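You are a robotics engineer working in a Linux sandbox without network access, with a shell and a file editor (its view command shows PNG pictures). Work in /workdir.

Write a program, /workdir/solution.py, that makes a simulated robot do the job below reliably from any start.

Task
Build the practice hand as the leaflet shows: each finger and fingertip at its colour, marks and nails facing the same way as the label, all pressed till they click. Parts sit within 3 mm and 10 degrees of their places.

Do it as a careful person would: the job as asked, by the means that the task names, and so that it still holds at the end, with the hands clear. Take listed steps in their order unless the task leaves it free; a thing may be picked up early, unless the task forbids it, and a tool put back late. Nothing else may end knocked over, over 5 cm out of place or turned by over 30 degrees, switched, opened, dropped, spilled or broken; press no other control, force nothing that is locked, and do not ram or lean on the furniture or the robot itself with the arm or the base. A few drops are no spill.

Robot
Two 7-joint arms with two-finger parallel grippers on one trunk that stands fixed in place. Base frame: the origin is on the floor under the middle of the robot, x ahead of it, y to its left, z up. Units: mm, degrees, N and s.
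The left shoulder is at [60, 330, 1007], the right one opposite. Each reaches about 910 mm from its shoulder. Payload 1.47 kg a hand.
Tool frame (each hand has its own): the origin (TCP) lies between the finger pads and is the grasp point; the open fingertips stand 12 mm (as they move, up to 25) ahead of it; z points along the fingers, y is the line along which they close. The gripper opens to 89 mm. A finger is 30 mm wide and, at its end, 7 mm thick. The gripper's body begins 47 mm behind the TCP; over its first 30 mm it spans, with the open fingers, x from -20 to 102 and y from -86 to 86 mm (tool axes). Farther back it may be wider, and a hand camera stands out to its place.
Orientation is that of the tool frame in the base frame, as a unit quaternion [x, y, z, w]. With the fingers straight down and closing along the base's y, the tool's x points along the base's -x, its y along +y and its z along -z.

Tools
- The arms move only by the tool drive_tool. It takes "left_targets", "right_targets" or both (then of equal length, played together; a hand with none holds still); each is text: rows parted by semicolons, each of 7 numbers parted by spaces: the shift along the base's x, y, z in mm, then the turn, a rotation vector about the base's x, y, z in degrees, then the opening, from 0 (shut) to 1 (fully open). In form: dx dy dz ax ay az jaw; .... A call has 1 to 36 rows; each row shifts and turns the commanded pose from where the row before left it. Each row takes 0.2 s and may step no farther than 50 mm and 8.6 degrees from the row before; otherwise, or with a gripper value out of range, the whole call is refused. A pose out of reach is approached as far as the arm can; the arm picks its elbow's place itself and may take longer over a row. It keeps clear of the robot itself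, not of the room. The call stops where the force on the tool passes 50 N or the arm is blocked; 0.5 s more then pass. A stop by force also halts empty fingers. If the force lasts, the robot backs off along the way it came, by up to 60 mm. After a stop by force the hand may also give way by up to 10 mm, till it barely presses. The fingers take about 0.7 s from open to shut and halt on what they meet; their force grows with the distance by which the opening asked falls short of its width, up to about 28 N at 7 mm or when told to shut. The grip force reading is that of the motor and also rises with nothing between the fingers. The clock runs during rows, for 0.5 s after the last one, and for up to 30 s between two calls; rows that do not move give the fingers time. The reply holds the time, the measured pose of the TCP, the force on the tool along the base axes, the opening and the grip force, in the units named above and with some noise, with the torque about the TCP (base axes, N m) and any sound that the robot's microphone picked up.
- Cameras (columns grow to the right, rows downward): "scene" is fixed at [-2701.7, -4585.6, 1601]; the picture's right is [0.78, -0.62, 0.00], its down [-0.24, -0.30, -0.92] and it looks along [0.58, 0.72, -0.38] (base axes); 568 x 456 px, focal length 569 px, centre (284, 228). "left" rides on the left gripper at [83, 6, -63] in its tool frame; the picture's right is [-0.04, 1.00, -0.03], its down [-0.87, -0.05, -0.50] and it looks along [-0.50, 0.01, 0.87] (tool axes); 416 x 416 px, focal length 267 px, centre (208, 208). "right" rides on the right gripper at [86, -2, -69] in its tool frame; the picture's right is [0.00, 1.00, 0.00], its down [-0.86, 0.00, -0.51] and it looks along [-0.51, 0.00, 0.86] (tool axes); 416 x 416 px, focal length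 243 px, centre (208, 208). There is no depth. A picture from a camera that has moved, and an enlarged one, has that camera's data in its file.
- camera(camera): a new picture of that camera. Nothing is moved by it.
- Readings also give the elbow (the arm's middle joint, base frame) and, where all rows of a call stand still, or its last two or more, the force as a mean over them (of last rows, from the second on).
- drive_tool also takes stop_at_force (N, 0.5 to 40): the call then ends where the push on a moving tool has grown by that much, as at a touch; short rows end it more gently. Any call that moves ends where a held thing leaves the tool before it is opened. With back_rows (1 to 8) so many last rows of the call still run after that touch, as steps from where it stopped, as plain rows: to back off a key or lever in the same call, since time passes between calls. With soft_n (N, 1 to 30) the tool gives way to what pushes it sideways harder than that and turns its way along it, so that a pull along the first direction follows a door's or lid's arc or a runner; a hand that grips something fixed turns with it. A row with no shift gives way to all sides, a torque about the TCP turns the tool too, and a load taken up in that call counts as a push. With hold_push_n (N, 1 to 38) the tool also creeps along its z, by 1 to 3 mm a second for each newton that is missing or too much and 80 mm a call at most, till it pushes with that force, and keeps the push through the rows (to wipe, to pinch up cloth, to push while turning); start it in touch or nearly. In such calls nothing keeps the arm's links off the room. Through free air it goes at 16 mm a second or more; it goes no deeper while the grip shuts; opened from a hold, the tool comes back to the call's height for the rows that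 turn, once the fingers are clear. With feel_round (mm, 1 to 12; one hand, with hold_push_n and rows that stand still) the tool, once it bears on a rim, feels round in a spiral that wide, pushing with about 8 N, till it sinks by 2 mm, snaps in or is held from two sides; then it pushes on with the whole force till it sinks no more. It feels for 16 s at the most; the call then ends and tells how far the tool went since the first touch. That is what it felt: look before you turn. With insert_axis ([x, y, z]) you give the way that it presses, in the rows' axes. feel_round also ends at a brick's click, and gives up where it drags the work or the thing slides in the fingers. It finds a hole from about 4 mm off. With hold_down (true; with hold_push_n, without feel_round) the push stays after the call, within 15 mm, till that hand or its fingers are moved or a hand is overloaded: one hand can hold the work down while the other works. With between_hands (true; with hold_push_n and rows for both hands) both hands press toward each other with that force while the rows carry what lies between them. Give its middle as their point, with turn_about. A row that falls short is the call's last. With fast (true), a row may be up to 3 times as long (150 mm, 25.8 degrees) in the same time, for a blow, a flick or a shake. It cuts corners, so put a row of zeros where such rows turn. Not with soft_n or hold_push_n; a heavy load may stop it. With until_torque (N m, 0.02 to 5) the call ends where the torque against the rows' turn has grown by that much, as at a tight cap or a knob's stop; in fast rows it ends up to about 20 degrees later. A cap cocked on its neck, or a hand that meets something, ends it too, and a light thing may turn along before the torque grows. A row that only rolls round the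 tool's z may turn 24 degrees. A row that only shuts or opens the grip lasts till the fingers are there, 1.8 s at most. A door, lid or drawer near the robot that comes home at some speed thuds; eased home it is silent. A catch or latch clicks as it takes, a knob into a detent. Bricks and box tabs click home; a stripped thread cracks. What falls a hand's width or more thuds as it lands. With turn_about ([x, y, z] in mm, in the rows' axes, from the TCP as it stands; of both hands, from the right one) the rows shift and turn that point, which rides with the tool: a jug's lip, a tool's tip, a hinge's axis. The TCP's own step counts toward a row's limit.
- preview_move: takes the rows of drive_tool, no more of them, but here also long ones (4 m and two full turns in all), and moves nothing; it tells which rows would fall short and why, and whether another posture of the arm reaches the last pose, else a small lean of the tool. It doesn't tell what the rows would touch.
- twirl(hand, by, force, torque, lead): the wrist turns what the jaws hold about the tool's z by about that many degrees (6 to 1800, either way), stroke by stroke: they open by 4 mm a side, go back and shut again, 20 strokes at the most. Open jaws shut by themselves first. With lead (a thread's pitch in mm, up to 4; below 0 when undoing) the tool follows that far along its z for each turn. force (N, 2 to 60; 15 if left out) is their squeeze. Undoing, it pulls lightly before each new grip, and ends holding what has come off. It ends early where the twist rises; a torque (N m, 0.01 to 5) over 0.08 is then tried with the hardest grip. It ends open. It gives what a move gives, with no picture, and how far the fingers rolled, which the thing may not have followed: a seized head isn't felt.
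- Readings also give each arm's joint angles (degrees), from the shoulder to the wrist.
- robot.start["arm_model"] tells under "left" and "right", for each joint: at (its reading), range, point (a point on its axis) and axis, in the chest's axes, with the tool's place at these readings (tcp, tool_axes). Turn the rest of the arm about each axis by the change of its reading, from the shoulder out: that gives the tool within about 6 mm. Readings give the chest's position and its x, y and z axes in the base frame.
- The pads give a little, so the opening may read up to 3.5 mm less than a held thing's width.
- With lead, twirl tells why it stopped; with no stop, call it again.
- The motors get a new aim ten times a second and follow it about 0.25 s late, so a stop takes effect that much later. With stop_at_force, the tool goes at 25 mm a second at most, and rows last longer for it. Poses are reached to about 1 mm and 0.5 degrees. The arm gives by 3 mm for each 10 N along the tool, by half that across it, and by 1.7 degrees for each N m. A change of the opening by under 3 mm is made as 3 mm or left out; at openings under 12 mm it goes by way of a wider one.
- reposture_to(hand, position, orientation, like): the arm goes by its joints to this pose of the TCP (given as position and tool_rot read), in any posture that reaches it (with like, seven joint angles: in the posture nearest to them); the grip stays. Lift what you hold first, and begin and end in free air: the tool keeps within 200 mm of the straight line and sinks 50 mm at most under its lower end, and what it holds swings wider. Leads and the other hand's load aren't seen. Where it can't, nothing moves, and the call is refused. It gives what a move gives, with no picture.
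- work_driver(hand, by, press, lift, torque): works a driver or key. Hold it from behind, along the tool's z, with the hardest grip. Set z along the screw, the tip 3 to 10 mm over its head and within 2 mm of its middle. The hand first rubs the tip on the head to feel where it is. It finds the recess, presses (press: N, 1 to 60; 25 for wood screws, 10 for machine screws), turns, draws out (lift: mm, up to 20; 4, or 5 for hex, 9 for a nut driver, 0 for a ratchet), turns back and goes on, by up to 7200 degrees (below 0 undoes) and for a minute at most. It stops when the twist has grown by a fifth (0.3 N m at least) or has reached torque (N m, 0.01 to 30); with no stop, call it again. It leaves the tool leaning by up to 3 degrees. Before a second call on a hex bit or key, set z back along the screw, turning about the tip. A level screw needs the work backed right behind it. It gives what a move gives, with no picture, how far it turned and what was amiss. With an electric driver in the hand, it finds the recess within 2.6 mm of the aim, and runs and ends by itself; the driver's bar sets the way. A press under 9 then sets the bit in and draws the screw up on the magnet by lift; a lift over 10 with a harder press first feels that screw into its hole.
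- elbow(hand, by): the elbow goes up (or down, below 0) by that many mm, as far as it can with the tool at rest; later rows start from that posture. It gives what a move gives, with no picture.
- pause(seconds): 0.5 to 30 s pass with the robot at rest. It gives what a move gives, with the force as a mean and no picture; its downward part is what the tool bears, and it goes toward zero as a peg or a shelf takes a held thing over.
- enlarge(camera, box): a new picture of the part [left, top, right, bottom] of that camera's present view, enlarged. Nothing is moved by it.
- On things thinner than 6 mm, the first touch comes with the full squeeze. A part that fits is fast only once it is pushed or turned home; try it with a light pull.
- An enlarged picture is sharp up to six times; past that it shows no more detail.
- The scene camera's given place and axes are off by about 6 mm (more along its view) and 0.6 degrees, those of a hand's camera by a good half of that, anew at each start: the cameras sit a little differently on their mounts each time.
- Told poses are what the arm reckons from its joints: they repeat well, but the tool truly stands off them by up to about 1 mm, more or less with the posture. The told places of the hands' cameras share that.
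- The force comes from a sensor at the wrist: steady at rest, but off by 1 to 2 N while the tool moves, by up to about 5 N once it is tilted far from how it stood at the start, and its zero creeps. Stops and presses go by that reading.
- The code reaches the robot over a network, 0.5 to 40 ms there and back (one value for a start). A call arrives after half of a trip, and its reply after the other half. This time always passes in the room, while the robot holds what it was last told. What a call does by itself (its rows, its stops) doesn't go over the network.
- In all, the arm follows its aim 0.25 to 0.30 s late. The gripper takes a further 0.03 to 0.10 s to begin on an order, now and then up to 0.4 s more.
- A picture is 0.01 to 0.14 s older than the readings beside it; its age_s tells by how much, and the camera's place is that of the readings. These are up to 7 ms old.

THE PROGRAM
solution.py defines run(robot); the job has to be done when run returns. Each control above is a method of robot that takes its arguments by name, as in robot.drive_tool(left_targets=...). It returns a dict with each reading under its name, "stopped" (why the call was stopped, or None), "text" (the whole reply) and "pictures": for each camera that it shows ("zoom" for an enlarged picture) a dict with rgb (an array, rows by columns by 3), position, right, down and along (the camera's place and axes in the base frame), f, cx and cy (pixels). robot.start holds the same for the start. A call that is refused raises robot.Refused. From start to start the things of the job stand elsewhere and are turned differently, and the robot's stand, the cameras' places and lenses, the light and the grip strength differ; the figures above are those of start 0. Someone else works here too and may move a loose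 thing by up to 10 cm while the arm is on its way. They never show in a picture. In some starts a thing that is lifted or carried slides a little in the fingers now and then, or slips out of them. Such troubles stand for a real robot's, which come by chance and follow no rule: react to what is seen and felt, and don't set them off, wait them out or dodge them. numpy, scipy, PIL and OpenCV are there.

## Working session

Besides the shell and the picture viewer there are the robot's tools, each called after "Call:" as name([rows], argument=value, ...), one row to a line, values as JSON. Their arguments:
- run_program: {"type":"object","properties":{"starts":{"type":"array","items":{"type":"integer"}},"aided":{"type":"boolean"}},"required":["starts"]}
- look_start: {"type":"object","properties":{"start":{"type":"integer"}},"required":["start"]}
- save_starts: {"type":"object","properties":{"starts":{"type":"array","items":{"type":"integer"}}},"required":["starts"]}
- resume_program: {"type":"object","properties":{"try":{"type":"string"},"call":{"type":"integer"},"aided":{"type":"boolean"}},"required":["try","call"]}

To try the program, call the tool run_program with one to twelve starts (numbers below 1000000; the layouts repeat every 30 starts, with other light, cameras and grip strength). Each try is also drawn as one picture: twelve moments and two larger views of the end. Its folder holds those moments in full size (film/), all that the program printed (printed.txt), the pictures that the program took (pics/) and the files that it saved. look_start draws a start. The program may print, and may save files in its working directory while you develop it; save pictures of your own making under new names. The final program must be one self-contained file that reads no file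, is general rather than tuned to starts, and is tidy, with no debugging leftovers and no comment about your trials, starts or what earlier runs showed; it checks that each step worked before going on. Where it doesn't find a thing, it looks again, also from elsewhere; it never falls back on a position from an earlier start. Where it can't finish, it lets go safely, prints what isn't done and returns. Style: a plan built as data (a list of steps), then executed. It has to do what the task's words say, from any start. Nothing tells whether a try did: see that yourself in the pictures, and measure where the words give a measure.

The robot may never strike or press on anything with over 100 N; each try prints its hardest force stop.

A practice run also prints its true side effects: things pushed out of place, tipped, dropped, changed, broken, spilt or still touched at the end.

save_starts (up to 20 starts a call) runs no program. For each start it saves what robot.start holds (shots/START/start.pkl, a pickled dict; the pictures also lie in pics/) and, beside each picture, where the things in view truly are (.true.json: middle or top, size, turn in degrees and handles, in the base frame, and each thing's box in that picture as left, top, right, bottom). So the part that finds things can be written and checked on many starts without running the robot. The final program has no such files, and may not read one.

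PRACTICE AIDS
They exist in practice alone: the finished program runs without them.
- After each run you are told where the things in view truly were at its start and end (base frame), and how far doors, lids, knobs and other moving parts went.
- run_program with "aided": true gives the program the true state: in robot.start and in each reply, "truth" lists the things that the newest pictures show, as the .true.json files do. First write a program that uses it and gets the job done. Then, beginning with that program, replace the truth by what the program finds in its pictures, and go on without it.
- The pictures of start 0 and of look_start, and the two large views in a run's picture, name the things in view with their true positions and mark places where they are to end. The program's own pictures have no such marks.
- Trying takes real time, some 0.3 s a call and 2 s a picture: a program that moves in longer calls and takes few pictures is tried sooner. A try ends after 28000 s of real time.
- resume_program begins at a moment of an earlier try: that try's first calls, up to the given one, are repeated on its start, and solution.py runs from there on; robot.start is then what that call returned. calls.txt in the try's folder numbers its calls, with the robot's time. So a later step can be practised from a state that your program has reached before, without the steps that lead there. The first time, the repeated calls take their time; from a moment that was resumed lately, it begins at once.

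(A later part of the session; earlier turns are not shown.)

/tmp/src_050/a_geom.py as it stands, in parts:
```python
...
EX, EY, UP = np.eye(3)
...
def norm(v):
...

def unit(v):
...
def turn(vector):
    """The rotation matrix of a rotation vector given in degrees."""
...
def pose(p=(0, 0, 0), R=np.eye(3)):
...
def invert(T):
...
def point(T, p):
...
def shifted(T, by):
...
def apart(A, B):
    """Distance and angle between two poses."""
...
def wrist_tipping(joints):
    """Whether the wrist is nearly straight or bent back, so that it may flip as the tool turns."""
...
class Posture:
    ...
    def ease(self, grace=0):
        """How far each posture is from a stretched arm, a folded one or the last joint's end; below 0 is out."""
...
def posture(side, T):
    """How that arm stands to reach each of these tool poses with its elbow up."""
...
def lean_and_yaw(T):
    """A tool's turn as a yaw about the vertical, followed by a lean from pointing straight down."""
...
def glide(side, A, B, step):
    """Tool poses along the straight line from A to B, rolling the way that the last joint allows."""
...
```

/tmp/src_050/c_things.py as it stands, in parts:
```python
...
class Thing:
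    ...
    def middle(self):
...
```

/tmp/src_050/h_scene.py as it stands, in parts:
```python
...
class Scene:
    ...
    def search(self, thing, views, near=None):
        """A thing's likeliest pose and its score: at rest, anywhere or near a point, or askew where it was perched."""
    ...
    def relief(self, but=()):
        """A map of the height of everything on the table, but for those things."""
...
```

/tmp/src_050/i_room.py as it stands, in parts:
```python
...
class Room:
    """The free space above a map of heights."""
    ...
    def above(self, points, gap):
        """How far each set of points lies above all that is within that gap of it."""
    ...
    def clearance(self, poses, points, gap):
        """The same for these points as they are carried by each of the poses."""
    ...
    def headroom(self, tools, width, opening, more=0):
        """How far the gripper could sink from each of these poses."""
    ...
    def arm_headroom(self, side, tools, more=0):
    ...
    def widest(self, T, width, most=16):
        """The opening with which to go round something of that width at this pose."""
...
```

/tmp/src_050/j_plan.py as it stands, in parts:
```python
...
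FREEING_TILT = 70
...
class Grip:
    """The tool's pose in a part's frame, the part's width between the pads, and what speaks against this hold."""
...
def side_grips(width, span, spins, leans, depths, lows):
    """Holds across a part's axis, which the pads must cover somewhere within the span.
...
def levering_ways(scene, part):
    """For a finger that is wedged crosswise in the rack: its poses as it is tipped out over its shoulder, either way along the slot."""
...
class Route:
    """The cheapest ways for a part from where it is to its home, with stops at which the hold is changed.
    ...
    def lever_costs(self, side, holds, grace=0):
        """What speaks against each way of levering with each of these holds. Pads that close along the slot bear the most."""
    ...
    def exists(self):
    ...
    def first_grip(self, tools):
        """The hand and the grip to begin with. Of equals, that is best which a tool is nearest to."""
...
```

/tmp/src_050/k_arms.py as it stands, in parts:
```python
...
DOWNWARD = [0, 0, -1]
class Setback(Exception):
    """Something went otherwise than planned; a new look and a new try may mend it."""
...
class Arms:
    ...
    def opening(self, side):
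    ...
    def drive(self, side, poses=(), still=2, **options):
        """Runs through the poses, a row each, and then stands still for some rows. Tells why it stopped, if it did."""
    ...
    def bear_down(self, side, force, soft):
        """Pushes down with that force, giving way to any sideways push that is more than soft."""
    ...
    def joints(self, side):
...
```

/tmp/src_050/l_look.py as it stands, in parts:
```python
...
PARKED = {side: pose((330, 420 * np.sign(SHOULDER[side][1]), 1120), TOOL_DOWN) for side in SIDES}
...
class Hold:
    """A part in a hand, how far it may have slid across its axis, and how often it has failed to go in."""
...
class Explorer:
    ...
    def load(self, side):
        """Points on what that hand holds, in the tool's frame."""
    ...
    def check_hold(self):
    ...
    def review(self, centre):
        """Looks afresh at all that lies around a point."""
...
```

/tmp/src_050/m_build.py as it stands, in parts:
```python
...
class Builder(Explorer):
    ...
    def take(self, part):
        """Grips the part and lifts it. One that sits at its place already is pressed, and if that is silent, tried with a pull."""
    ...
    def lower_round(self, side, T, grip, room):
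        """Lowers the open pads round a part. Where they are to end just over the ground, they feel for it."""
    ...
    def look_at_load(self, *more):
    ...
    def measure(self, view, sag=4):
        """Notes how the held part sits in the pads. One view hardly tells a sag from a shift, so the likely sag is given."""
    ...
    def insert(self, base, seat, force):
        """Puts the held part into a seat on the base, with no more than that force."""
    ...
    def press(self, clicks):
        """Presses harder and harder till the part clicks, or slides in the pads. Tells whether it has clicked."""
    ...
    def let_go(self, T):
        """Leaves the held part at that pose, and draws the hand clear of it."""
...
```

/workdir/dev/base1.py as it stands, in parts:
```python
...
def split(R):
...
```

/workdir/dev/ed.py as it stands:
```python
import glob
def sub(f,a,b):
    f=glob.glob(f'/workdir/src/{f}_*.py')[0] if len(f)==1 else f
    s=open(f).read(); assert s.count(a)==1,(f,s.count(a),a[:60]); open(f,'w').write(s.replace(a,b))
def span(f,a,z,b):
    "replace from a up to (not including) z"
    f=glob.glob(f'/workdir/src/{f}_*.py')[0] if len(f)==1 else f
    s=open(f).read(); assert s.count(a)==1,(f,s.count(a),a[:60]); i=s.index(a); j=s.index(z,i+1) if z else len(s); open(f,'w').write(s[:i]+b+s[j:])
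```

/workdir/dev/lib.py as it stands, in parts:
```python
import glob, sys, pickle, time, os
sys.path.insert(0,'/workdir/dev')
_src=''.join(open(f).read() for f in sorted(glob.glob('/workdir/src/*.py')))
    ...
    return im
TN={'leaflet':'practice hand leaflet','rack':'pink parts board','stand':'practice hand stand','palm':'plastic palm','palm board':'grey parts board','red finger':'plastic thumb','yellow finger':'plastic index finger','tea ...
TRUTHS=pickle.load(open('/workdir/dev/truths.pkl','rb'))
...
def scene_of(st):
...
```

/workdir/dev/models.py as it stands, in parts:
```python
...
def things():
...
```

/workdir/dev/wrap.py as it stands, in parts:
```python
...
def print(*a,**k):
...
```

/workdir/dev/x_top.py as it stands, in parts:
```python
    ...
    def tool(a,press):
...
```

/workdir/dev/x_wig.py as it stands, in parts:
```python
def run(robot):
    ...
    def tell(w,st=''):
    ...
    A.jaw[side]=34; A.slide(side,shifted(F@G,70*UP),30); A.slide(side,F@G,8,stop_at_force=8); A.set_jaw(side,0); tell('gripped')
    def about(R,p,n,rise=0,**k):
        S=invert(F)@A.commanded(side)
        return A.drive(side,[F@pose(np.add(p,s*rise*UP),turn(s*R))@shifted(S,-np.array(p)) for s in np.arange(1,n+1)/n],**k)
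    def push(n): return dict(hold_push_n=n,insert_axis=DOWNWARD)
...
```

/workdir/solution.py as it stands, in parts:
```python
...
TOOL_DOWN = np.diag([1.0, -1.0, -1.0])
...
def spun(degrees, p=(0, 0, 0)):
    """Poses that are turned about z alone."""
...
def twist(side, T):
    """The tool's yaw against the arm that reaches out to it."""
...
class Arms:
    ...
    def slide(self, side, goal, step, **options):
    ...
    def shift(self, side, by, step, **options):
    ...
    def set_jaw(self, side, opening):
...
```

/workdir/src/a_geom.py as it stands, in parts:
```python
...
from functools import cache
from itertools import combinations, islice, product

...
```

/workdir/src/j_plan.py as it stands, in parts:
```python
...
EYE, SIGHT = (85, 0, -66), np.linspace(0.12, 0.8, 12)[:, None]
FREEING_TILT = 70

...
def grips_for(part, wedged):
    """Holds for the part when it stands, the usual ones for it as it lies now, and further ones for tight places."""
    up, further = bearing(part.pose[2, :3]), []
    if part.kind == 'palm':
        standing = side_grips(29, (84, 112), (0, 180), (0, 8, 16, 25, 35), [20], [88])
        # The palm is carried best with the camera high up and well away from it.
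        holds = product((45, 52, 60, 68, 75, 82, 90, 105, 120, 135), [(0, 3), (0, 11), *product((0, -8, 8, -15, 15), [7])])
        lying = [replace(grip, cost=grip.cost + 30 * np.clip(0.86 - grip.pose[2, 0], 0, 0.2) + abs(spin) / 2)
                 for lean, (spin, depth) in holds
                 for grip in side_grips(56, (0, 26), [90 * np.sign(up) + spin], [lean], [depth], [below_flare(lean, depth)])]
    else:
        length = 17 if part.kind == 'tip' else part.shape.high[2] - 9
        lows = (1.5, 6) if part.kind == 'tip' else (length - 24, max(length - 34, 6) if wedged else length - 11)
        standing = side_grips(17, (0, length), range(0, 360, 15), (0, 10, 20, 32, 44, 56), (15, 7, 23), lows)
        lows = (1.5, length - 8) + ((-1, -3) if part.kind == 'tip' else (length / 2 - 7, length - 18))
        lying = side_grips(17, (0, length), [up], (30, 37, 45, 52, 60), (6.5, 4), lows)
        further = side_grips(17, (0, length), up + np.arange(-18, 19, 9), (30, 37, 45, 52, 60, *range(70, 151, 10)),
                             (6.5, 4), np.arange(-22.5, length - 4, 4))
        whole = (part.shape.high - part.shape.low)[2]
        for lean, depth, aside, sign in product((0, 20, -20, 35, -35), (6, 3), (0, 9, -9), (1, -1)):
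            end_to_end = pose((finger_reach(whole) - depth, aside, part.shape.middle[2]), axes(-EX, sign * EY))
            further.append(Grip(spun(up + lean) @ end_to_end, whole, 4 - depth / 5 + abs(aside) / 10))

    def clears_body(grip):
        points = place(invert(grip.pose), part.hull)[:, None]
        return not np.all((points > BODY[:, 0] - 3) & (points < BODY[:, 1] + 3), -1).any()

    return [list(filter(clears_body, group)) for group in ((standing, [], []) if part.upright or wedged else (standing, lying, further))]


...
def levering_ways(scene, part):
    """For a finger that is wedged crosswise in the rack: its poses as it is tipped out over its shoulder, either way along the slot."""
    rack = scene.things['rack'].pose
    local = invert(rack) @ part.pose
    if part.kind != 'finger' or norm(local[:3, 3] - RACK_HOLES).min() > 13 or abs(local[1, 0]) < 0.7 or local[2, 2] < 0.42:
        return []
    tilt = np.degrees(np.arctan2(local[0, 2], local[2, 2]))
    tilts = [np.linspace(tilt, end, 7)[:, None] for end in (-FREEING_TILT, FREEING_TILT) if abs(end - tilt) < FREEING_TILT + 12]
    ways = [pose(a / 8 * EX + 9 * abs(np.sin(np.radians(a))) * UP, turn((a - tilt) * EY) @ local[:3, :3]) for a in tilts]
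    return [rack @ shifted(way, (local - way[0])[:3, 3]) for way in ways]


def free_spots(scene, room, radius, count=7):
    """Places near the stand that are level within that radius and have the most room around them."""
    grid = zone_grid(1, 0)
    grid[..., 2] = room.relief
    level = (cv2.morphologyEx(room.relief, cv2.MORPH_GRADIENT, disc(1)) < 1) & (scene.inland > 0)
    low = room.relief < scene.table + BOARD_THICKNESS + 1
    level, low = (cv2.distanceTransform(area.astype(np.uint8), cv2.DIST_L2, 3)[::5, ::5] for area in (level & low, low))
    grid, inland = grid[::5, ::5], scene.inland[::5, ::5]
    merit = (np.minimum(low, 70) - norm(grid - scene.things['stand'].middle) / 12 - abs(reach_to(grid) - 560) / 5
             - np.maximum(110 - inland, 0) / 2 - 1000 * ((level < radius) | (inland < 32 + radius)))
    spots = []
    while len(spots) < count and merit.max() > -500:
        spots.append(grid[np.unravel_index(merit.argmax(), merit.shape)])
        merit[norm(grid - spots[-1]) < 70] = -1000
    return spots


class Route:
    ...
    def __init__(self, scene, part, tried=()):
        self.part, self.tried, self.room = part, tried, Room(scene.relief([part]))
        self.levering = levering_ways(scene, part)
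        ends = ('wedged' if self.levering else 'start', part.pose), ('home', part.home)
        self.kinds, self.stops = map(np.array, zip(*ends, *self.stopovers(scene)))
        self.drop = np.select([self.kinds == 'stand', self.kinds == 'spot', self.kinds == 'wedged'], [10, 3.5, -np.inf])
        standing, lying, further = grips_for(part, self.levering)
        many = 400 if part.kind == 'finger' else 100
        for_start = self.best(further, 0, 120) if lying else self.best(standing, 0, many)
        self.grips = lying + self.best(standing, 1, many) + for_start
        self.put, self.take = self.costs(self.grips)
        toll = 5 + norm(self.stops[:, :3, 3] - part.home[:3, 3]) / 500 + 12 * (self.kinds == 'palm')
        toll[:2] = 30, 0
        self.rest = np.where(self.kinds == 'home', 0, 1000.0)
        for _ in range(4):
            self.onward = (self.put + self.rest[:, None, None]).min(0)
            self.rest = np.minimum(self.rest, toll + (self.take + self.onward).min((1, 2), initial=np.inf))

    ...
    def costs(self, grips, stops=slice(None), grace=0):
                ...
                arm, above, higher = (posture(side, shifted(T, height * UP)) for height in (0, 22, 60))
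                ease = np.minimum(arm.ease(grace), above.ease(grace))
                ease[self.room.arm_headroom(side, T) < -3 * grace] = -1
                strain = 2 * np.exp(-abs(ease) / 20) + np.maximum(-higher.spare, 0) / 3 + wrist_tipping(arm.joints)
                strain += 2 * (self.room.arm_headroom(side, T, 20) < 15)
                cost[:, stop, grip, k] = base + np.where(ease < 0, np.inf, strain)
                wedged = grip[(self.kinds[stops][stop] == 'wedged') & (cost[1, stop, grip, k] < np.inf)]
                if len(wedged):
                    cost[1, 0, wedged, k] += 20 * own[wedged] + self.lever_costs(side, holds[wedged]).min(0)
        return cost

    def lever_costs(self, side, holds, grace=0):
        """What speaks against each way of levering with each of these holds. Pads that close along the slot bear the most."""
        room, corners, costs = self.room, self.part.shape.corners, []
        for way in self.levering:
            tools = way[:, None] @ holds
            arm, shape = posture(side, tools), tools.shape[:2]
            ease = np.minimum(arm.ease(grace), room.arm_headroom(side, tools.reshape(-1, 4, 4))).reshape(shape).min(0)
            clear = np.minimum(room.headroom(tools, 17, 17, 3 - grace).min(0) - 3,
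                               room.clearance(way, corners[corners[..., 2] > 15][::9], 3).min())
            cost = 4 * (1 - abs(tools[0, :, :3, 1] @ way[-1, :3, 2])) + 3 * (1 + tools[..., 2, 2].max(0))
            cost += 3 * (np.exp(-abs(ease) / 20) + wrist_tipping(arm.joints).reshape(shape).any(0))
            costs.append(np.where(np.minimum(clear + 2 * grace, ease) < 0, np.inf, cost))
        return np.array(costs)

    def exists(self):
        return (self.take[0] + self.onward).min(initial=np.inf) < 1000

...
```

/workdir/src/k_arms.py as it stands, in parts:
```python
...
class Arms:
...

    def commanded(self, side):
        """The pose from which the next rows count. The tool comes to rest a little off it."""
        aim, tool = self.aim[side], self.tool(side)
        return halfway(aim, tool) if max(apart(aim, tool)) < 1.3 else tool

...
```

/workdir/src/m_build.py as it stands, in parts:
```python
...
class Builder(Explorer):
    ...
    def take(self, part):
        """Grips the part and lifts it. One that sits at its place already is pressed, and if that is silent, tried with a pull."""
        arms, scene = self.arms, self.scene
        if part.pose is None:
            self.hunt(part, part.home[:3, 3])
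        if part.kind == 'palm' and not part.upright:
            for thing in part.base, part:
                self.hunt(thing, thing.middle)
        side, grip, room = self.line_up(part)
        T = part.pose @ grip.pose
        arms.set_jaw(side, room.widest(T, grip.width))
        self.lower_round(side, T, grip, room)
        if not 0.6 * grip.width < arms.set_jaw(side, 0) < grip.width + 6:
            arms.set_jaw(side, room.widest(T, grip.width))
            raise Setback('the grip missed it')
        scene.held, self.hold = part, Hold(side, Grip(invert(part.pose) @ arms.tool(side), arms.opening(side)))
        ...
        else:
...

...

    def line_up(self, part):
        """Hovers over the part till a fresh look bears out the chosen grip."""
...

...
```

```bash
cd /workdir; cat dev/lib.py | head -60; cat > /tmp/t_lv.py <<'EOF'
import sys; sys.path.insert(0,'/workdir/dev')
from lib import *
import pickle
for run,name in (('050_start82','pink finger'),('050_start88','teal finger')):
    st=pickle.load(open(f'/workdir/runs/{run}/s_{name.replace(" ","_")}.pkl','rb'))
    S=scene_of(st); part=S.things[name]; room=Room(S.relief([part])); L=part.shape.high[2]-9
    rack=S.things['rack'].pose; local=invert(rack)@part.pose
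    for sg in (1,-1):
      a=sg*np.arange(0,90,2.)[:,None]
      way=rack@shifted(pose(a/8*EX+9*abs(np.sin(np.radians(a)))*UP,turn(a*EY)@local[:3,:3]),local[:3,3])
      for rho in (0,15,30,45,60):
        best=[]
        for spin,lean,depth,low in product({rho,-rho,180+rho,180-rho},(0,10,20,32,44,56),(15,7,23),(L-18,L-24,L-30)):
            for g in side_grips(17,(0,L),[spin],[lean],[depth],[low]):
                T=way@g.pose; ok=(room.headroom(T,17,20,1)>1)&(posture('right',T).ease()>0)&(room.arm_headroom('right',T)>0)
                best.append((2*int(np.argmin(np.append(ok,False)))-2,round(6/g.cost),spin,lean,depth,round(low)))
        best.sort(reverse=True); print(name,sg,rho,best[:2],[b for b in best if b[1]>=23][:3])
EOF
export OMP_NUM_THREADS=1; python3 /tmp/t_lv.py
```

```text
import glob, sys, pickle, time, os
sys.path.insert(0,'/workdir/dev')
_src=''.join(open(f).read() for f in sorted(glob.glob('/workdir/src/*.py')))
open(f'/tmp/cat_{os.getpid()}.py','w').write(_src)
exec(compile(_src,f'/tmp/cat_{os.getpid()}.py','exec'))
from ds import load, save
np.set_printoptions(precision=2,suppress=True,linewidth=170)
STARTS=list(range(10))+list(range(40,50))
def mkviews(d):
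    out=[]
    for p in d['pics']:
        v=View(p['pic'],p['side'],p['tool'],p['opening']); v.name=p['name']; out.append(v)
    return out
def prep(s,cal=True):
    d=load(s); V=mkviews(d); z=d['truth']['practice hand stand']['foot_top_z'][0]
    Z=[v for v in V if v.name!='start' and (v.name!='wide' or s>=10)]
    W={sd:table_colour([v for v in Z if v.side==sd and not v.name.startswith('close')],z) for sd in SIDES}
    W0={sd:table_colour([v for v in V if v.side==sd and v.name=='wide'],z) for sd in SIDES}
    if cal:
        c,z=pickle.load(open('/workdir/dev/cal.pkl','rb'))[s]
        for v in V: v.camera=v.told@c[v.side]
    for v in V[2:]: classified(v,(W if v in Z else W0)[v.side],z)
    return d['truth'],V[2:],z
PAL=np.array([(255,0,0),(255,220,0),(0,200,180),(150,0,255),(255,0,200),(255,255,200),(0,90,255),(0,200,0),(0,0,0),(0,0,0),(0,0,0),(70,70,70),(0,0,0)],float)
def shares(v): return (v.share/255@PAL[:v.share.shape[2]]).clip(0,255).astype(np.uint8)
def fingers(o): return boxes_shape(finger_boxes(o))
FAR=np.full((416,416),1e5)
def draw(view,items,scale=2,crop=None,gamma=0.75):
    im=cv2.resize((255*(view.rgb/255)**gamma).astype(np.uint8),None,fx=scale,fy=scale,interpolation=cv2.INTER_CUBIC); pts=[]
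    for sh,T in items:
        o=outline(view,sh,T,FAR,3000)
        for p in o.at: im[int((p[1]+.5)*scale),int((p[0]+.5)*scale)]=(0,255,0); 
        pts.append(o.at)
    if crop:
        pts=np.concatenate(pts)
        if len(pts)<5: return np.zeros((crop,crop,3),np.uint8)
        c=(pts.min(0)+pts.max(0))/2*scale; c=np.clip(c,crop/2,416*scale-crop/2).astype(int)-crop//2
        im=im[c[1]:c[1]+crop,c[0]:c[0]+crop]
    return im
TN={'leaflet':'practice hand leaflet','rack':'pink parts board','stand':'practice hand stand','palm':'plastic palm','palm board':'grey parts board','red finger':'plastic thumb','yellow finger':'plastic index finger','teal finger':'plastic long finger','purple finger':'plastic ring finger','pink finger':'plastic little finger',**{c+' tip':c+' fingertip' for c in COLOURS}}
TRUTHS=pickle.load(open('/workdir/dev/truths.pkl','rb'))
def truth(s): return TRUTHS[s%30 if s%30<10 else s%30+30]
def inst(s): return pickle.load(open(f'/workdir/dev/inst_{s%30 if s%30<10 else s%30+30}.pkl','rb'))
def wide(s):
    f=sorted(glob.glob(f'/workdir/runs/01[79]_start{s}/data.pkl'))[-1]
    V=[v for v in mkviews(pickle.load(open(f,'rb'))) if v.name=='wide']
    cf=f'/tmp/cal_{s}.pkl'
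    for sd in SIDES:
        own=[v for v in V if v.side==sd]; W=table_colour(own,760)
        for v in own: classified(v,W,760)
    if not os.path.exists(cf): r=calibrate(V,760); pickle.dump(r,open(cf,'wb'))
    c,z=pickle.load(open(cf,'rb'))
    for v in V: v.camera=v.told@c[v.side]
    return V,z
def show_relief(S):
    h=S.relief()-S.table
    im=cv2.applyColorMap((np.sqrt(h.clip(0,280)/280)*255).astype(np.uint8),cv2.COLORMAP_TURBO)[...,::-1].copy()
    im[abs(S.inland)<1.5]=255
    return cv2.resize(im[::-1,::-1],None,fx=.5,fy=.5,interpolation=cv2.INTER_AREA)
def rundir(r):
pink finger 1 0 [(60, 10, 0, 32, 15, 21), (60, 5, 0, 32, 7, 21)] [(48, 23, 180, 0, 23, 15), (48, 23, 0, 0, 7, 15), (44, 25, 0, 10, 7, 9)]
pink finger 1 15 [(68, 10, -15, 32, 15, 21), (68, 10, -15, 32, 15, 21)] [(44, 23, 195, 0, 23, 15), (44, 23, 15, 0, 7, 15), (42, 23, 165, 0, 7, 15)]
pink finger 1 30 [(66, 13, -30, 10, 7, 21), (66, 13, -30, 10, 7, 21)] [(42, 27, 30, 32, 23, 9), (42, 23, 210, 0, 15, 15), (42, 23, 150, 0, 15, 15)]
pink finger 1 45 [(68, 13, -45, 10, 7, 21), (66, 13, -45, 10, 7, 21)] [(46, 27, 45, 32, 23, 9), (46, 23, 225, 0, 7, 15), (46, 23, 225, 0, 7, 15)]
pink finger 1 60 [(76, 9, -60, 20, 7, 21), (74, 14, -60, 20, 7, 15)] [(62, 25, -60, 10, 7, 9), (58, 25, -60, 10, 7, 9), (54, 27, 60, 20, 23, 9)]
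pink finger -1 0 [(28, 11, 0, 44, 7, 9), (26, 12, 0, 56, 7, 9)] [(20, 25, 0, 56, 15, 9), (10, 24, 0, 56, 23, 9), (2, 27, 0, 44, 23, 9)]
pink finger -1 15 [(34, 13, 15, 32, 7, 9), (34, 11, 15, 44, 7, 9)] [(24, 25, 15, 56, 15, 9), (20, 24, 15, 56, 23, 9), (18, 25, 165, 10, 7, 9)]
pink finger -1 30 [(46, 13, 30, 32, 7, 9), (42, 11, 30, 44, 7, 9)] [(30, 25, 30, 10, 7, 9), (26, 25, 30, 56, 15, 9), (26, 24, 30, 20, 15, 9)]
pink finger -1 45 [(54, 11, 45, 44, 7, 9), (54, 11, 45, 44, 7, 9)] [(36, 25, 45, 10, 7, 9), (36, 25, 45, 10, 7, 9), (32, 24, 45, 20, 15, 9)]
pink finger -1 60 [(52, 11, 60, 44, 7, 9), (52, 11, 60, 44, 7, 9)] [(40, 25, 60, 10, 7, 9), (40, 25, 60, 10, 7, 9), (38, 25, 120, 10, 7, 9)]
teal finger 1 0 [(64, 12, 180, 56, 23, 41), (62, 18, 180, 56, 23, 35)] [(60, 27, 180, 44, 23, 29), (60, 24, 180, 56, 23, 29), (58, 25, 180, 56, 15, 29)]
teal finger 1 15 [(70, 13, 165, 56, 15, 41), (70, 12, 165, 56, 23, 41)] [(68, 27, 165, 44, 23, 29), (66, 25, 165, 56, 15, 29), (66, 24, 165, 56, 23, 29)]
teal finger 1 30 [(80, 13, 150, 56, 15, 41), (80, 13, 150, 56, 15, 41)] [(78, 25, 150, 56, 15, 29), (78, 25, 150, 56, 15, 29), (76, 24, 150, 56, 23, 29)]
teal finger 1 45 [(88, 25, 135, 56, 15, 29), (88, 19, 135, 56, 15, 35)] [(88, 25, 135, 56, 15, 29), (86, 24, 135, 56, 23, 29), (80, 27, 135, 32, 23, 29)]
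teal finger 1 60 [(88, 25, 120, 56, 15, 29), (88, 22, 120, 44, 15, 29)] [(88, 25, 120, 56, 15, 29), (86, 27, 120, 44, 23, 29), (86, 27, 120, 32, 23, 29)]
teal finger -1 0 [(58, 16, 180, 44, 15, 35), (58, 16, 180, 32, 15, 35)] [(52, 27, 180, 44, 23, 29), (52, 27, 180, 32, 23, 29), (52, 25, 180, 56, 15, 29)]
teal finger -1 15 [(64, 13, 195, 56, 15, 41), (64, 7, 195, 56, 7, 35)] [(62, 25, 195, 56, 15, 29), (60, 24, 195, 56, 23, 29), (58, 27, 195, 32, 23, 29)]
teal finger -1 30 [(76, 12, 210, 56, 7, 29), (76, 12, 210, 56, 7, 29)] [(72, 25, 210, 56, 15, 29), (70, 25, 210, 56, 15, 29), (68, 27, 210, 44, 23, 29)]
teal finger -1 45 [(82, 7, 225, 56, 7, 35), (80, 12, 225, 56, 7, 29)] [(74, 25, 225, 56, 15, 29), (70, 25, 225, 56, 15, 29), (68, 24, 225, 56, 23, 29)]
teal finger -1 60 [(84, 12, 240, 56, 7, 29), (84, 8, 240, 44, 7, 35)] [(76, 25, 240, 56, 15, 29), (70, 25, 240, 56, 15, 29), (68, 27, 240, 44, 23, 29)]
```

```bash
cd /workdir; python3 - <<'EOF'
exec(open('dev/ed.py').read())
f='dev/x_wig.py'
span(f,"    low=max","    print(name","""    G=min([spun(90)@g.pose for g in GRIPS(L)],key=lambda G:abs(twist(side,F@G)))
    if L==39:
        P=F@pose((100,0,60))@spun(90)@pose(R=TOOL_DOWN); A.jaw[side]=34
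        A.slide(side,shifted(P,60*UP),30); A.slide(side,P,10); A.set_jaw(side,0); A.shift(side,40*UP,10); A.slide(side,shifted(P,F[:3,:3]@(60,-120,-10)),30); A.set_jaw(side,34); A.shift(side,70*UP,20)
""")
sub(f,"def about(R,p,n,rise=0,**k):","def about(R,p,n,rise=0*UP,**k):")
sub(f,"s*rise*UP","s*rise")
EOF
cat src/[a-l]*.py dev/x_wig.py > solution.py; cat >> solution.py <<'EOF'
def GRIPS(L): return side_grips(17,(0,L),[150],[10],[7],[21]) if L==39 else side_grips(17,(0,L),[150],[32],[23],[35])
def SEQ(A,side,about,push,tell,G,F,L):
    print(G[:3])
    for k,(p,lead) in enumerate(((22,5),(22,3),(20,0),(16,0),(14,-2),(12,-2))): tell('tilt',about((14 if k<3 else 9)*EY,(9,0,0),10,rise=lead*EX,**push(p)))
EOF
python3 - <<'EOF'
import sys; sys.path.insert(0,'/workdir/dev')
from lib import *
for run,name in (('050_start82','pink finger'),('050_start88','teal finger')):
    st=pickle.load(open(f'/workdir/runs/{run}/s_{name.replace(" ","_")}.pkl','rb'))
    print((invert(st['things']['rack'][0])@st['things'][name][0])[:3])
EOF
```

```text
[[-0.02  1.   -0.   -0.03]
 [-1.   -0.02  0.   40.4 ]
 [ 0.    0.    1.   19.06]]
[[-0.1  -1.    0.   99.84]
 [ 1.   -0.1   0.   40.06]
 [-0.    0.    1.   19.43]]
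```

Call:
run_program(starts=[82,88], aided=true)

```text
start 82: the program ran to its end; ended at 59 s after 34 calls; force stops 0; side effects: ph little is still touched; picture: runs/055_start82/film.png
truly, at the start (base frame, mm): practice hand stand middle [679.0, -3.0, 792.0], turned 144.0 degrees; plastic palm middle [729.0, 217.0, 791.0], turned 60.0 degrees; plastic thumb middle [659.0, -216.0, 783.0], turned -16.0 degrees; plastic index finger middle [779.0, -203.0, 777.0], turned 125.0 degrees; plastic long finger middle [684.0, -345.0, 816.0], turned -97.0 degrees; plastic ring finger middle [703.0, -196.0, 813.0], turned 85.0 degrees; plastic little finger middle [696.0, -246.0, 806.0], turned 173.0 degrees; red fingertip middle [576.0, -254.0, 783.0], turned -179.0 degrees; yellow fingertip middle [633.0, -383.0, 777.0], turned -100.0 degrees; teal fingertip middle [581.0, -170.0, 783.0], turned -118.0 degrees; purple fingertip middle [591.0, -136.0, 783.0], turned -5.0 degrees; pink fingertip middle [617.0, -236.0, 792.0], turned -97.0 degrees; pink parts board middle [657.0, -241.0, 778.0], turned -97.0 degrees; grey parts board middle [747.0, 168.0, 778.0], turned -104.0 degrees
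truly, at the end (base frame, mm): practice hand stand middle [679.0, -3.0, 792.0], turned 144.0 degrees; plastic palm middle [729.0, 217.0, 791.0], turned 60.0 degrees; plastic thumb middle [659.0, -218.0, 783.0], turned -16.0 degrees; plastic index finger middle [779.0, -203.0, 777.0], turned 125.0 degrees; plastic ring finger middle [703.0, -198.0, 813.0], turned 85.0 degrees; plastic little finger middle [691.0, -273.0, 803.0], turned 171.0 degrees; red fingertip middle [576.0, -256.0, 783.0], turned -179.0 degrees; teal fingertip middle [582.0, -172.0, 783.0], turned -119.0 degrees; purple fingertip middle [592.0, -138.0, 783.0], turned -5.0 degrees; pink fingertip middle [617.0, -237.0, 792.0], turned -97.0 degrees; pink parts board middle [657.0, -243.0, 778.0], turned -97.0 degrees; gel brush middle [820.0, -142.0, 773.0], turned -100.0 degrees; gel brush middle [853.0, -146.0, 773.0], turned -96.0 degrees; gel brush middle [887.0, -151.0, 773.0], turned -97.0 degrees; red polish pot middle [950.0, -149.0, 778.0], turned -98.0 degrees; acetone dispenser middle [950.0, -477.0, 809.0], turned -116.0 degrees
plastic little finger twist -45.292728042900364 cam 0.8528685319524434 rack [657.0, -241.0, 778.0] -97.0
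gripped F [-0.  0. -0.] M [0.01 0.1  0.01] op 17.0 base [ 0.4 -0.3  0.2] [-0.  0. -0.]  ([0.0, 0.0, 0.0], 0) ([0.0, -1.0, 0.0], 0)
[[  0.49   0.87   0.09  -6.06]
 [  0.85  -0.5    0.15 -10.49]
 [  0.17   0.    -0.98  48.22]]
tilt F [ -5. -10.  21.] M [-0.05 -0.01  0.  ] op 18.1 base [-3.3  0.8 -0.1] [ 1. 14.  1.]  ([3.0, 0.0, 0.0], 6) ([0.0, -1.0, 0.0], 0)
tilt F [-10.  -7.  22.] M [0.05 0.1  0.08] op 19.2 base [-4.1  1.1  2.2] [ 1. 29.  1.]  ([8.0, -0.0, 1.0], 16) ([1.0, 0.0, 0.0], 0)
tilt F [-10.  -4.  19.] M [0.15 0.21 0.19] op 20.0 base [-3.2  0.8  5.5] [ 0. 43.  2.]  ([13.0, 1.0, 1.0], 27) ([1.0, 0.0, 0.0], 0)
tilt F [-10.   0.  15.] M [0.2  0.14 0.11] op 19.6 base [-0.5  0.6  7.6] [ 0. 51.  2.]  ([17.0, 0.0, 1.0], 37) ([1.0, 0.0, 0.0], 0)
tilt F [-6. -0. 12.] M [0.12 0.11 0.08] op 19.2 base [2.5 0.  9.8] [-0. 60.  1.]  ([21.0, -0.0, 0.0], 47) ([2.0, 0.0, 0.0], 0)
tilt F [-2. -3. 11.] M [0.01 0.05 0.11] op 18.9 base [ 5.3 -0.3 11.1] [-0. 69.  1.]  ([25.0, 0.0, -2.0], 57) ([2.0, 0.0, 0.0], 0)
eased F [-0. -0.  0.] M [ 0.05  0.17 -0.05] op 17.0 base [ 9.1 -0.8  9.4] [ 0. 70.  0.]  ([27.0, -2.0, -3.0], 65) ([2.0, 0.0, 0.0], 0)
lift F [ 0. -0. -0.] M [ 0.03  0.07 -0.06] op 17.0 base [ 9.5 -1.  16.1] [ 0. 70.  0.]  ([28.0, -2.0, 4.0], 65) ([2.0, 0.0, 0.0], 0)

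start 88: the program ran to its end; ended at 46 s after 27 calls; force stops 0; side effects: ph long is still touched; picture: runs/055_start88/film.png
truly, at the start (base frame, mm): practice hand stand middle [666.0, -2.0, 790.0], turned -43.0 degrees; plastic palm middle [719.0, 117.0, 829.0], turned -14.0 degrees; plastic thumb middle [597.0, -231.0, 775.0], turned 143.0 degrees; plastic index finger middle [803.0, -142.0, 781.0], turned 48.0 degrees; plastic long finger middle [726.0, -353.0, 814.0], turned -8.0 degrees; plastic ring finger middle [746.0, -205.0, 811.0], turned -98.0 degrees; plastic little finger middle [710.0, -249.0, 781.0], turned -29.0 degrees; red fingertip middle [694.0, -300.0, 781.0], turned -119.0 degrees; yellow fingertip middle [637.0, -196.0, 781.0], turned 157.0 degrees; teal fingertip middle [641.0, -116.0, 781.0], turned 104.0 degrees; purple fingertip middle [663.0, -322.0, 781.0], turned 18.0 degrees; pink fingertip middle [670.0, -231.0, 781.0], turned -151.0 degrees; pink parts board middle [700.0, -249.0, 776.0], turned -98.0 degrees
truly, at the end (base frame, mm): practice hand stand middle [666.0, -2.0, 790.0], turned -43.0 degrees; plastic palm middle [719.0, 117.0, 829.0], turned -14.0 degrees; plastic thumb middle [597.0, -231.0, 775.0], turned 143.0 degrees; plastic index finger middle [830.0, -172.0, 776.0], turned 137.0 degrees; plastic long finger middle [721.0, -390.0, 802.0], turned -7.0 degrees; plastic ring finger middle [749.0, -207.0, 811.0], turned -98.0 degrees; plastic little finger middle [709.0, -250.0, 782.0], turned 144.0 degrees; red fingertip middle [697.0, -302.0, 781.0], turned -119.0 degrees; yellow fingertip middle [580.0, -177.0, 775.0], turned 163.0 degrees; teal fingertip middle [610.0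, -91.0, 775.0], turned -158.0 degrees; pink fingertip middle [673.0, -232.0, 781.0], turned -154.0 degrees; cotton pad middle [863.0, -404.0, 770.0], its own corners [[831.0, -377.0, 770.0], [835.0, -427.0, 770.0], [895.0, -431.0, 770.0], [892.0, -381.0, 770.0]], 100% lying open; pink parts board middle [703.0, -250.0, 776.0], turned -98.0 degrees; cotton pad middle [872.0, -336.0, 771.0], its own corners [[845.0, -304.0, 770.0], [840.0, -353.0, 770.0], [899.0, -368.0, 770.0], [904.0, -318.0, 770.0]], 100% lying open; acetone dispenser middle [956.0, -404.0, 807.0], turned -81.0 degrees; top coat pot middle [976.0, -215.0, 776.0], turned -107.0 degrees
truly, parts that move: acetone pump slides from 0 (shut) to 8 (open) mm: -0 at the start, -0 to -0 on the way, -0 at the end
plastic long finger twist -36.172732709097545 cam 0.7344311949024934 rack [700.0, -249.0, 776.0] -98.0
gripped F [ 1. -1.  1.] M [0.03 0.   0.04] op 17.2 base [ 0.2  0.3 -0.7] [-0. -0. -0.]  ([-0.0, 1.0, 0.0], 0) ([0.0, 0.0, 0.0], 0)
[[ 0.42  0.87  0.26 -1.48]
 [ 0.73 -0.5   0.46 -2.57]
 [ 0.53  0.   -0.85 64.15]]
tilt F [-4. -9. 22.] M [-0.31 -0.15  0.05] op 17.9 base [-1.8  1.7 -0.1] [ 1. 14.  1.]  ([6.0, 1.0, 0.0], 10) ([-0.0, 1.0, 0.0], 0)
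tilt F [-7. -7. 20.] M [-0.17 -0.04  0.16] op 18.3 base [-0.7  2.1  2.6] [ 1. 28.  1.]  ([14.0, 2.0, 1.0], 23) ([-0.0, 2.0, 2.0], 1)
tilt F [-4. -4. 18.] M [-0.16 -0.07  0.22] op 17.9 base [2.7 2.4 6.7] [ 1. 42.  1.]  ([23.0, 2.0, 0.0], 37) ([2.0, 2.0, 10.0], 4)
tilt F [-4. -2. 14.] M [ 0.01 -0.06  0.12] op 17.9 base [5.1 2.2 8.7] [ 0. 51.  1.]  ([29.0, 2.0, -1.0], 47) ([2.0, 2.0, 12.0], 5)
tilt F [-3.  0. 12.] M [-0.04 -0.11  0.07] op 17.6 base [5.7 2.1 8.5] [ 0. 60.  1.]  ([32.0, 2.0, -5.0], 56) ([1.0, 3.0, 4.0], 1)
tilt F [ 1.  1. 10.] M [-0.01  0.55  0.02] op 17.2 base [9.8 2.6 5.8] [ 1. 70. -0.]  ([38.0, 2.0, -12.0], 74) ([1.0, 3.0, 0.0], 0)
eased F [1. 1. 2.] M [-0.01  0.19  0.06] op 17.2 base [8.5 0.6 6.2] [ 1. 71. -0.]  ([36.0, 0.0, -12.0], 75) ([1.0, 3.0, 0.0], 0)
lift F [0. 0. 0.] M [-0.05 -0.01  0.06] op 17.2 base [ 9.1  0.9 12.9] [ 1. 71. -0.]  ([37.0, 0.0, -6.0], 75) ([1.0, 3.0, 0.0], 0)
```

```bash
cd /workdir; cat > /tmp/t_f.py <<'EOF'
import re,glob,numpy as np
D=[]
for d in sorted(glob.glob('runs/04[4-9]_*')+glob.glob('runs/050_*')):
    try: L=open(d+'/log.txt').read().splitlines(); T=open(d+'/trace.txt').read().splitlines()
    except: continue
    tr={}
    for l in T:
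        g=re.findall(r'\[([^\]]*)\]',l); tr[int(l.split()[0])]=(np.array(eval(g[0])),np.array(eval(g[2])),float(l.split()[-1]))
    part=None; ref=None
    for l in L:
        m=re.search(r'PART (.*)',l)
        if m: part=m[1]
        m=re.search(r'c(\d+)\s+jaw (\d+) -> ([\d.]+)',l)
        if m:
            c=int(m[1])
            if m[2]!='0': ref=c
            elif float(m[3])>10 and ref:
                nx=[k for k in sorted(tr) if k>c][:1]
                if nx and 13<tr[nx[0]][0][2]-tr[c][0][2]<17: D.append((tr[nx[0]][1][2]-tr[ref][1][2],part,d,c,tr[ref][1][2]))
for kind in ('palm','finger','tip'):
    v=np.array([x[0] for x in D if kind in x[1]]); print(kind,len(v),np.percentile(v,[0,1,10,50,90,99,100]).round(2))
print(sorted(x for x in D if 'palm' not in x[1])[:5]); print(np.percentile([x[4] for x in D],[0,1,50,99,100]))
EOF
python3 /tmp/t_f.py; grep -h LEVER runs/050_start8[28]/log.txt | head; grep -n "PART teal finger" -A22 runs/050_start88/log.txt | cut -c1-150 | tail -14
```

```text
palm 29 [-2.1  -2.1  -2.   -1.7  -1.4  -1.01 -0.9 ]
finger 133 [-4.8  -2.88 -0.5  -0.2   0.    0.27  0.3 ]
tip 137 [-1.1  -0.66 -0.3  -0.1   0.1   0.43  0.5 ]
[(np.float64(-4.8), 'pink finger', 'runs/050_start82', 341, np.float64(-0.4)), (np.float64(-3.9000000000000004), 'pink finger', 'runs/050_start82', 401, np.float64(-0.8)), (np.float64(-1.1), 'teal tip', 'runs/050_start86', 428, np.float64(0.7)), (np.float64(-0.7000000000000001), 'pink tip', 'runs/050_start84', 707, np.float64(-0.1)), (np.float64(-0.7), 'red finger', 'runs/050_start81', 195, np.float64(-0.2))]
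[-1.3 -1.1  0.   1.5  2.2]
  782 c324    LEVER F [-1.2, 2.4, 1.9] M [-0.05, -0.01, 0.0] 16.6 lean 20 [([697.0, -246.0, 806.0], 0), ([657.0, -241.0, 778.0], 0)]
  795 c327    LEVER F [-1.7, 5.6, 15.0] M [0.21, 0.32, 0.12] 18.5 lean 52 [([693.0, -273.0, 807.0], 21), ([655.0, -257.0, 778.0], 0)]
  942 c388    LEVER F [-0.3, 2.7, -0.7] M [-0.04, 0.0, -0.02] 17.0 lean 9 [([611.0, -234.0, 818.0], 19), ([580.0, -207.0, 788.0], 4)]
  951 c390    LEVER F [1.7, 0.6, 1.5] M [-0.08, 0.18, 0.26] 17.8 lean 60 [([604.0, -249.0, 819.0], 36), ([581.0, -216.0, 789.0], 6)]
  300 c104    LEVER F [0.2, -0.1, 0.4] M [0.0, 0.08, -0.01] 17.6 lean 20 [([726.0, -353.0, 814.0], 0), ([700.0, -249.0, 776.0], 0)]
  313 c107    LEVER F [-6.2, -8.7, 23.3] M [-0.28, 0.3, 0.45] 18.3 lean 61 [([721.0, -397.0, 813.0], 66), ([699.0, -267.0, 835.0], 26)]
  335 c116    LEVER F [0.7, 0.1, 0.1] M [-0.01, 0.12, -0.03] 17.6 lean 20 [([648.0, -32.0, 958.0], 3), ([710.0, -244.0, 776.0], 0)]
68-  300 c103   jaw 0 -> 17.6 F [ 0.2 -0.1  0.4]
69-  300 c104    LEVER F [0.2, -0.1, 0.4] M [0.0, 0.08, -0.01] 17.6 lean 20 [([726.0, -353.0, 814.0], 0), ([700.0, -249.0, 776.0], 0)]
70-  300 c104   inhand v26 0.47 d[0.2 0.3 0.1] r[0.2 0.5 0.5] err[-1 -1 -1]
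71-  310 c106    ! ['heard: thud']
72-  313 c107    LEVER F [-6.2, -8.7, 23.3] M [-0.28, 0.3, 0.45] 18.3 lean 61 [([721.0, -397.0, 813.0], 66), ([699.0, -267.0, 835.0], 26)]
73-  313 c107   inhand v27 0.57 d[-0.1 -1.9  0.3] r[-3.5  0.6 -0.5] err[ 0  1 -1]
74-  319 c109  next home [647.1 -31.2 903. ] z[  0   0 100] yaw-39 lean 20 twist 83 cam low
75-  319 c110    ! ['heard: thud, thud, thud, thud']
76-  324 c111    REPOSTURE [ -38   30   36   67    5   76 -141] got [ -37   29   35   67    6   76 -142] [699.5, -398.1, 1098.1] 
77-  326 c112    REPOSTURE [  -7   34    0   51    0   95 -135] got [  -7   35    0   51    0   95 -135] [675.5, -405.8, 1076.8] 
78-  332 c114   see v28 stand 0.65  d[ 0.4 -0.8 -0.5] r[-0.  -0.   0.1] 
79-  335 c116    LEVER F [0.7, 0.1, 0.1] M [-0.01, 0.12, -0.03] 17.6 lean 20 [([648.0, -32.0, 958.0], 3), ([710.0, -244.0, 776.0], 0)]
80-  335 c116   inhand v29 0.45 d[ 1.   0.5 -0. ] r[ 1.  -1.7 -1.5] err[-1  0 -2]
81-  335 c116   refine palm d[-0.4  0.3 -0.9] r[0.3 0.2 0.2]
```

```bash
cd /workdir; python3 - <<'EOF'
exec(open('dev/ed.py').read())
sub('j',"FREEING_TILT = 70","FREEING_TILT = 72")
sub('j',"(length - 24, max(length - 34, 6) if wedged else length - 11)","(length - 24, length - (18 if wedged else 11))")
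span('j',"    tilts = [np.linspace(tilt, end, 7)","\n\ndef free_spots",'''    tilts = [np.linspace(tilt, end, 7)[:, None] for end in (-FREEING_TILT, FREEING_TILT) if abs(end - tilt) < FREEING_TILT + 12]
    # The pads run ahead of the finger, so that they push it over as well as turn it.
    ways = [pose(11 * np.tanh(a / 26) * EX + 11 * abs(np.sin(np.radians(a))) * UP, turn((a - tilt) * EY) @ local[:3, :3]) for a in tilts]
    return [rack @ shifted(way, (local - way[0])[:3, 3]) for way in ways]
''')
span('j',"    def lever_costs","    def exists",'''    def lever_costs(self, side, holds, grace=0):
        """What speaks against each way of levering with each of these holds.

        Pads that close along the slot bear the most, and the rack stays flat best when the finger tips toward its middle."""
        room, corners, costs = self.room, self.part.shape.corners, []
        for way in self.levering:
            tools, along = way[:, None] @ holds, unit(way[-1, :3, 2] * (1, 1, 0))
            arm, shape = posture(side, tools), tools.shape[:2]
            ease = np.minimum(arm.ease(grace), room.arm_headroom(side, tools.reshape(-1, 4, 4))).reshape(shape).min(0)
            clear = np.minimum(room.headroom(tools, 17, 20, 1).min(0), room.clearance(way, corners[corners[..., 2] > 15][::9], 3).min())
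            cost = 16 * (1 - abs(tools[0, :, :3, 1] @ along)) + np.maximum(-clear, 0) + (way[0] - self.rack)[:3, 3] @ along / 60
            cost += 3 * (2 + tools[..., 2, 2].max(0) + np.exp(-abs(ease) / 20) + wrist_tipping(arm.joints).reshape(shape).any(0))
            costs.append(np.where(np.minimum(clear + 3 + 2 * grace, ease) < 0, np.inf, cost))
        return np.array(costs)

''')
sub('j',"cost[1, 0, wedged, k] += 20 * own[wedged] + self.lever_costs","cost[1, 0, wedged, k] += 8 * own[wedged] + self.lever_costs")
sub('j',"        self.levering = levering_ways(scene, part)\n","        self.levering, self.rack = levering_ways(scene, part), scene.things['rack'].pose\n")
sub('k',"    def commanded(self",'''    def weight(self, side):
        return -self.reading[f'{side}_wrist_force'][2]

    def commanded(self''')
span('m',"        self.lower_round(side, T, grip, room)\n        if not 0.6","    def line_up",'''        tare = arms.weight(side)
        self.lower_round(side, T, grip, room)
        if not 0.6 * grip.width < arms.set_jaw(side, 0) < grip.width + 6:
            arms.set_jaw(side, room.widest(T, grip.width))
            raise Setback('the grip missed it')
        scene.held, self.hold = part, Hold(side, Grip(invert(part.pose) @ arms.tool(side), arms.opening(side)))
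        self.measure(self.look_at_load(), sag=0.6)
        self.hold.slack = 8 if part.lying else 1
        if np.all(np.less(apart(part.pose, part.home), (part.depth / 3, 10))):
            if self.press(arms.clicks) or arms.shift(side, 15 * UP, 4, stop_at_force=14):
                part.fitted = True
                return self.let_go(part.home)
        elif levering_ways(scene, part):
            self.lever_out(Route(scene, part))
        else:
            arms.shift(side, 7 * UP, 3, still=3, stop_at_force=14)
        if part.round and arms.weight(side) > tare + 2.3:
            arms.shift(side, -12 * UP, 2, stop_at_force=8)
            self.let_go(arms.tool(side) @ invert(self.hold.grip.pose))
            self.review(part.middle)
            raise Setback('the rack hangs on it')
        arms.shift(side, 30 * UP, 8)
        self.check_hold()

    def lever_out(self, route):
        """Tips the held finger out of the slot that it is wedged in, while a push keeps the rack down, and rights it above."""
        arms, side, grip = self.arms, self.hold.side, self.hold.grip
        way = route.levering[route.lever_costs(side, grip.pose[None], grace=2).argmin()]
        for A, B in zip(way, way[1:]):
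            arms.slide(side, B @ invert(A) @ arms.tool(side), 1.5, hold_push_n=np.clip(36 * B[2, 2], 11, 23), insert_axis=DOWNWARD)
        arms.bear_down(side, 2, soft=2)
        way[:, 2, 3] = way[-1, 2, 3] + 6
        arms.drive(side, [T for A, B in pairwise([arms.tool(side), *way[::-1] @ grip.pose]) for T in glide(side, A, B, 4)], still=4)

''')
sub('m',"for A, B in zip(way, way[1:]):\n            arms.slide","for A, B in pairwise(way):\n            arms.slide")
sub('a',"combinations, islice, product","combinations, islice, pairwise, product")
EOF
python3 --version; grep -n "zip(stops, stops\[1:\]\|zip(\[way" src/*.py
cat > /tmp/t_lv2.py <<'EOF'
import sys; sys.path.insert(0,'/workdir/dev')
from lib import *
for run,name in (('050_start82','pink finger'),('050_start88','teal finger'),('041_start22','pink finger')):
  for f in glob.glob(f'/workdir/runs/0[45]*_start{run[-2:]}/s_{name.replace(" ","_")}.pkl')+glob.glob(f'/workdir/runs/0[45]*_start{int(run[-2:])-30}/s_{name.replace(" ","_")}.pkl'):
    st=pickle.load(open(f,'rb'))
    S=scene_of(st); part=S.things[name]; t=time.time(); R=Route(S,part); print(f,R.exists(),time.time()-t)
    if not R.exists(): continue
    side,g=R.first_grip(PARKED); c=R.lever_costs(side,g.pose[None]); way=R.levering[c.argmin()]; T=way@g.pose
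    print(side,c.T,'rho',np.degrees(np.arccos(abs(T[0,:3,1]@R.rack[:3,0]))),'cover',6/g.cost,'lean',norm(lean_and_yaw(T)[0]),'clear',R.room.headroom(T,17,20,1),point(g.pose,25*UP),'j6',posture(side,T).joints[:,5],(R.take[0]+R.onward).min())
EOF
python3 /tmp/t_lv2.py
```

```text
Python 3.13.15
src/i_room.py:74:        path = np.concatenate([stops[:1]] + [glide(side, A, B, 24) for A, B in zip(stops, stops[1:])])
src/l_look.py:93:            across = [T for A, B in zip([way[0], *way], way) for T in glide(side, A, B, 30)]
src/m_build.py:140:        way = [P for A, B, step in zip(stops, stops[1:], (5, 5, 1.5)) for P in glide(side, A, B, step)]
/workdir/runs/050_start82/s_pink_finger.pkl True 0.7176744937896729
right [[ inf 7.39]] rho 30.90974795550294 cover 12.615350757639643 lean [ 9.77 10.81 20.61 31.92 43.59 55.38 67.23] clear [ 1.29 22.92 20.31 16.14 11.24  5.85  0.19] [ 6.73 -3.89 23.5 ] j6 [46.51 40.74 40.51 45.35 53.41 63.14 73.56] 16.22283973877397
/workdir/runs/050_start88/s_teal_finger.pkl True 0.8844625949859619
right [[8.6 inf]] rho 50.68074009667347 cover 15.912043799799402 lean [32.13 23.88 19.63 21.88 29.16 38.71 49.23] clear [35.15 37.11 37.52 33.44 25.33 15.28  4.56] [ 1.61  1.61 42.85] j6 [35.69 29.08 28.83 35.17 44.93 55.87 66.95] 20.202188752086336
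/workdir/runs/049_start58/s_teal_finger.pkl True 0.9142727851867676
right [[ inf 9.33]] rho 30.128648023321322 cover 18.615350757639632 lean [10.03 10.91 20.6  31.89 43.55 55.34 67.2 ] clear [35.21 37.97 43.18 44.57 39.17 31.39 10.24] [-6.73  3.89 37.5 ] j6 [48.69 46.62 49.38 55.77 64.25 73.68 83.4 ] 16.17360875111486
```

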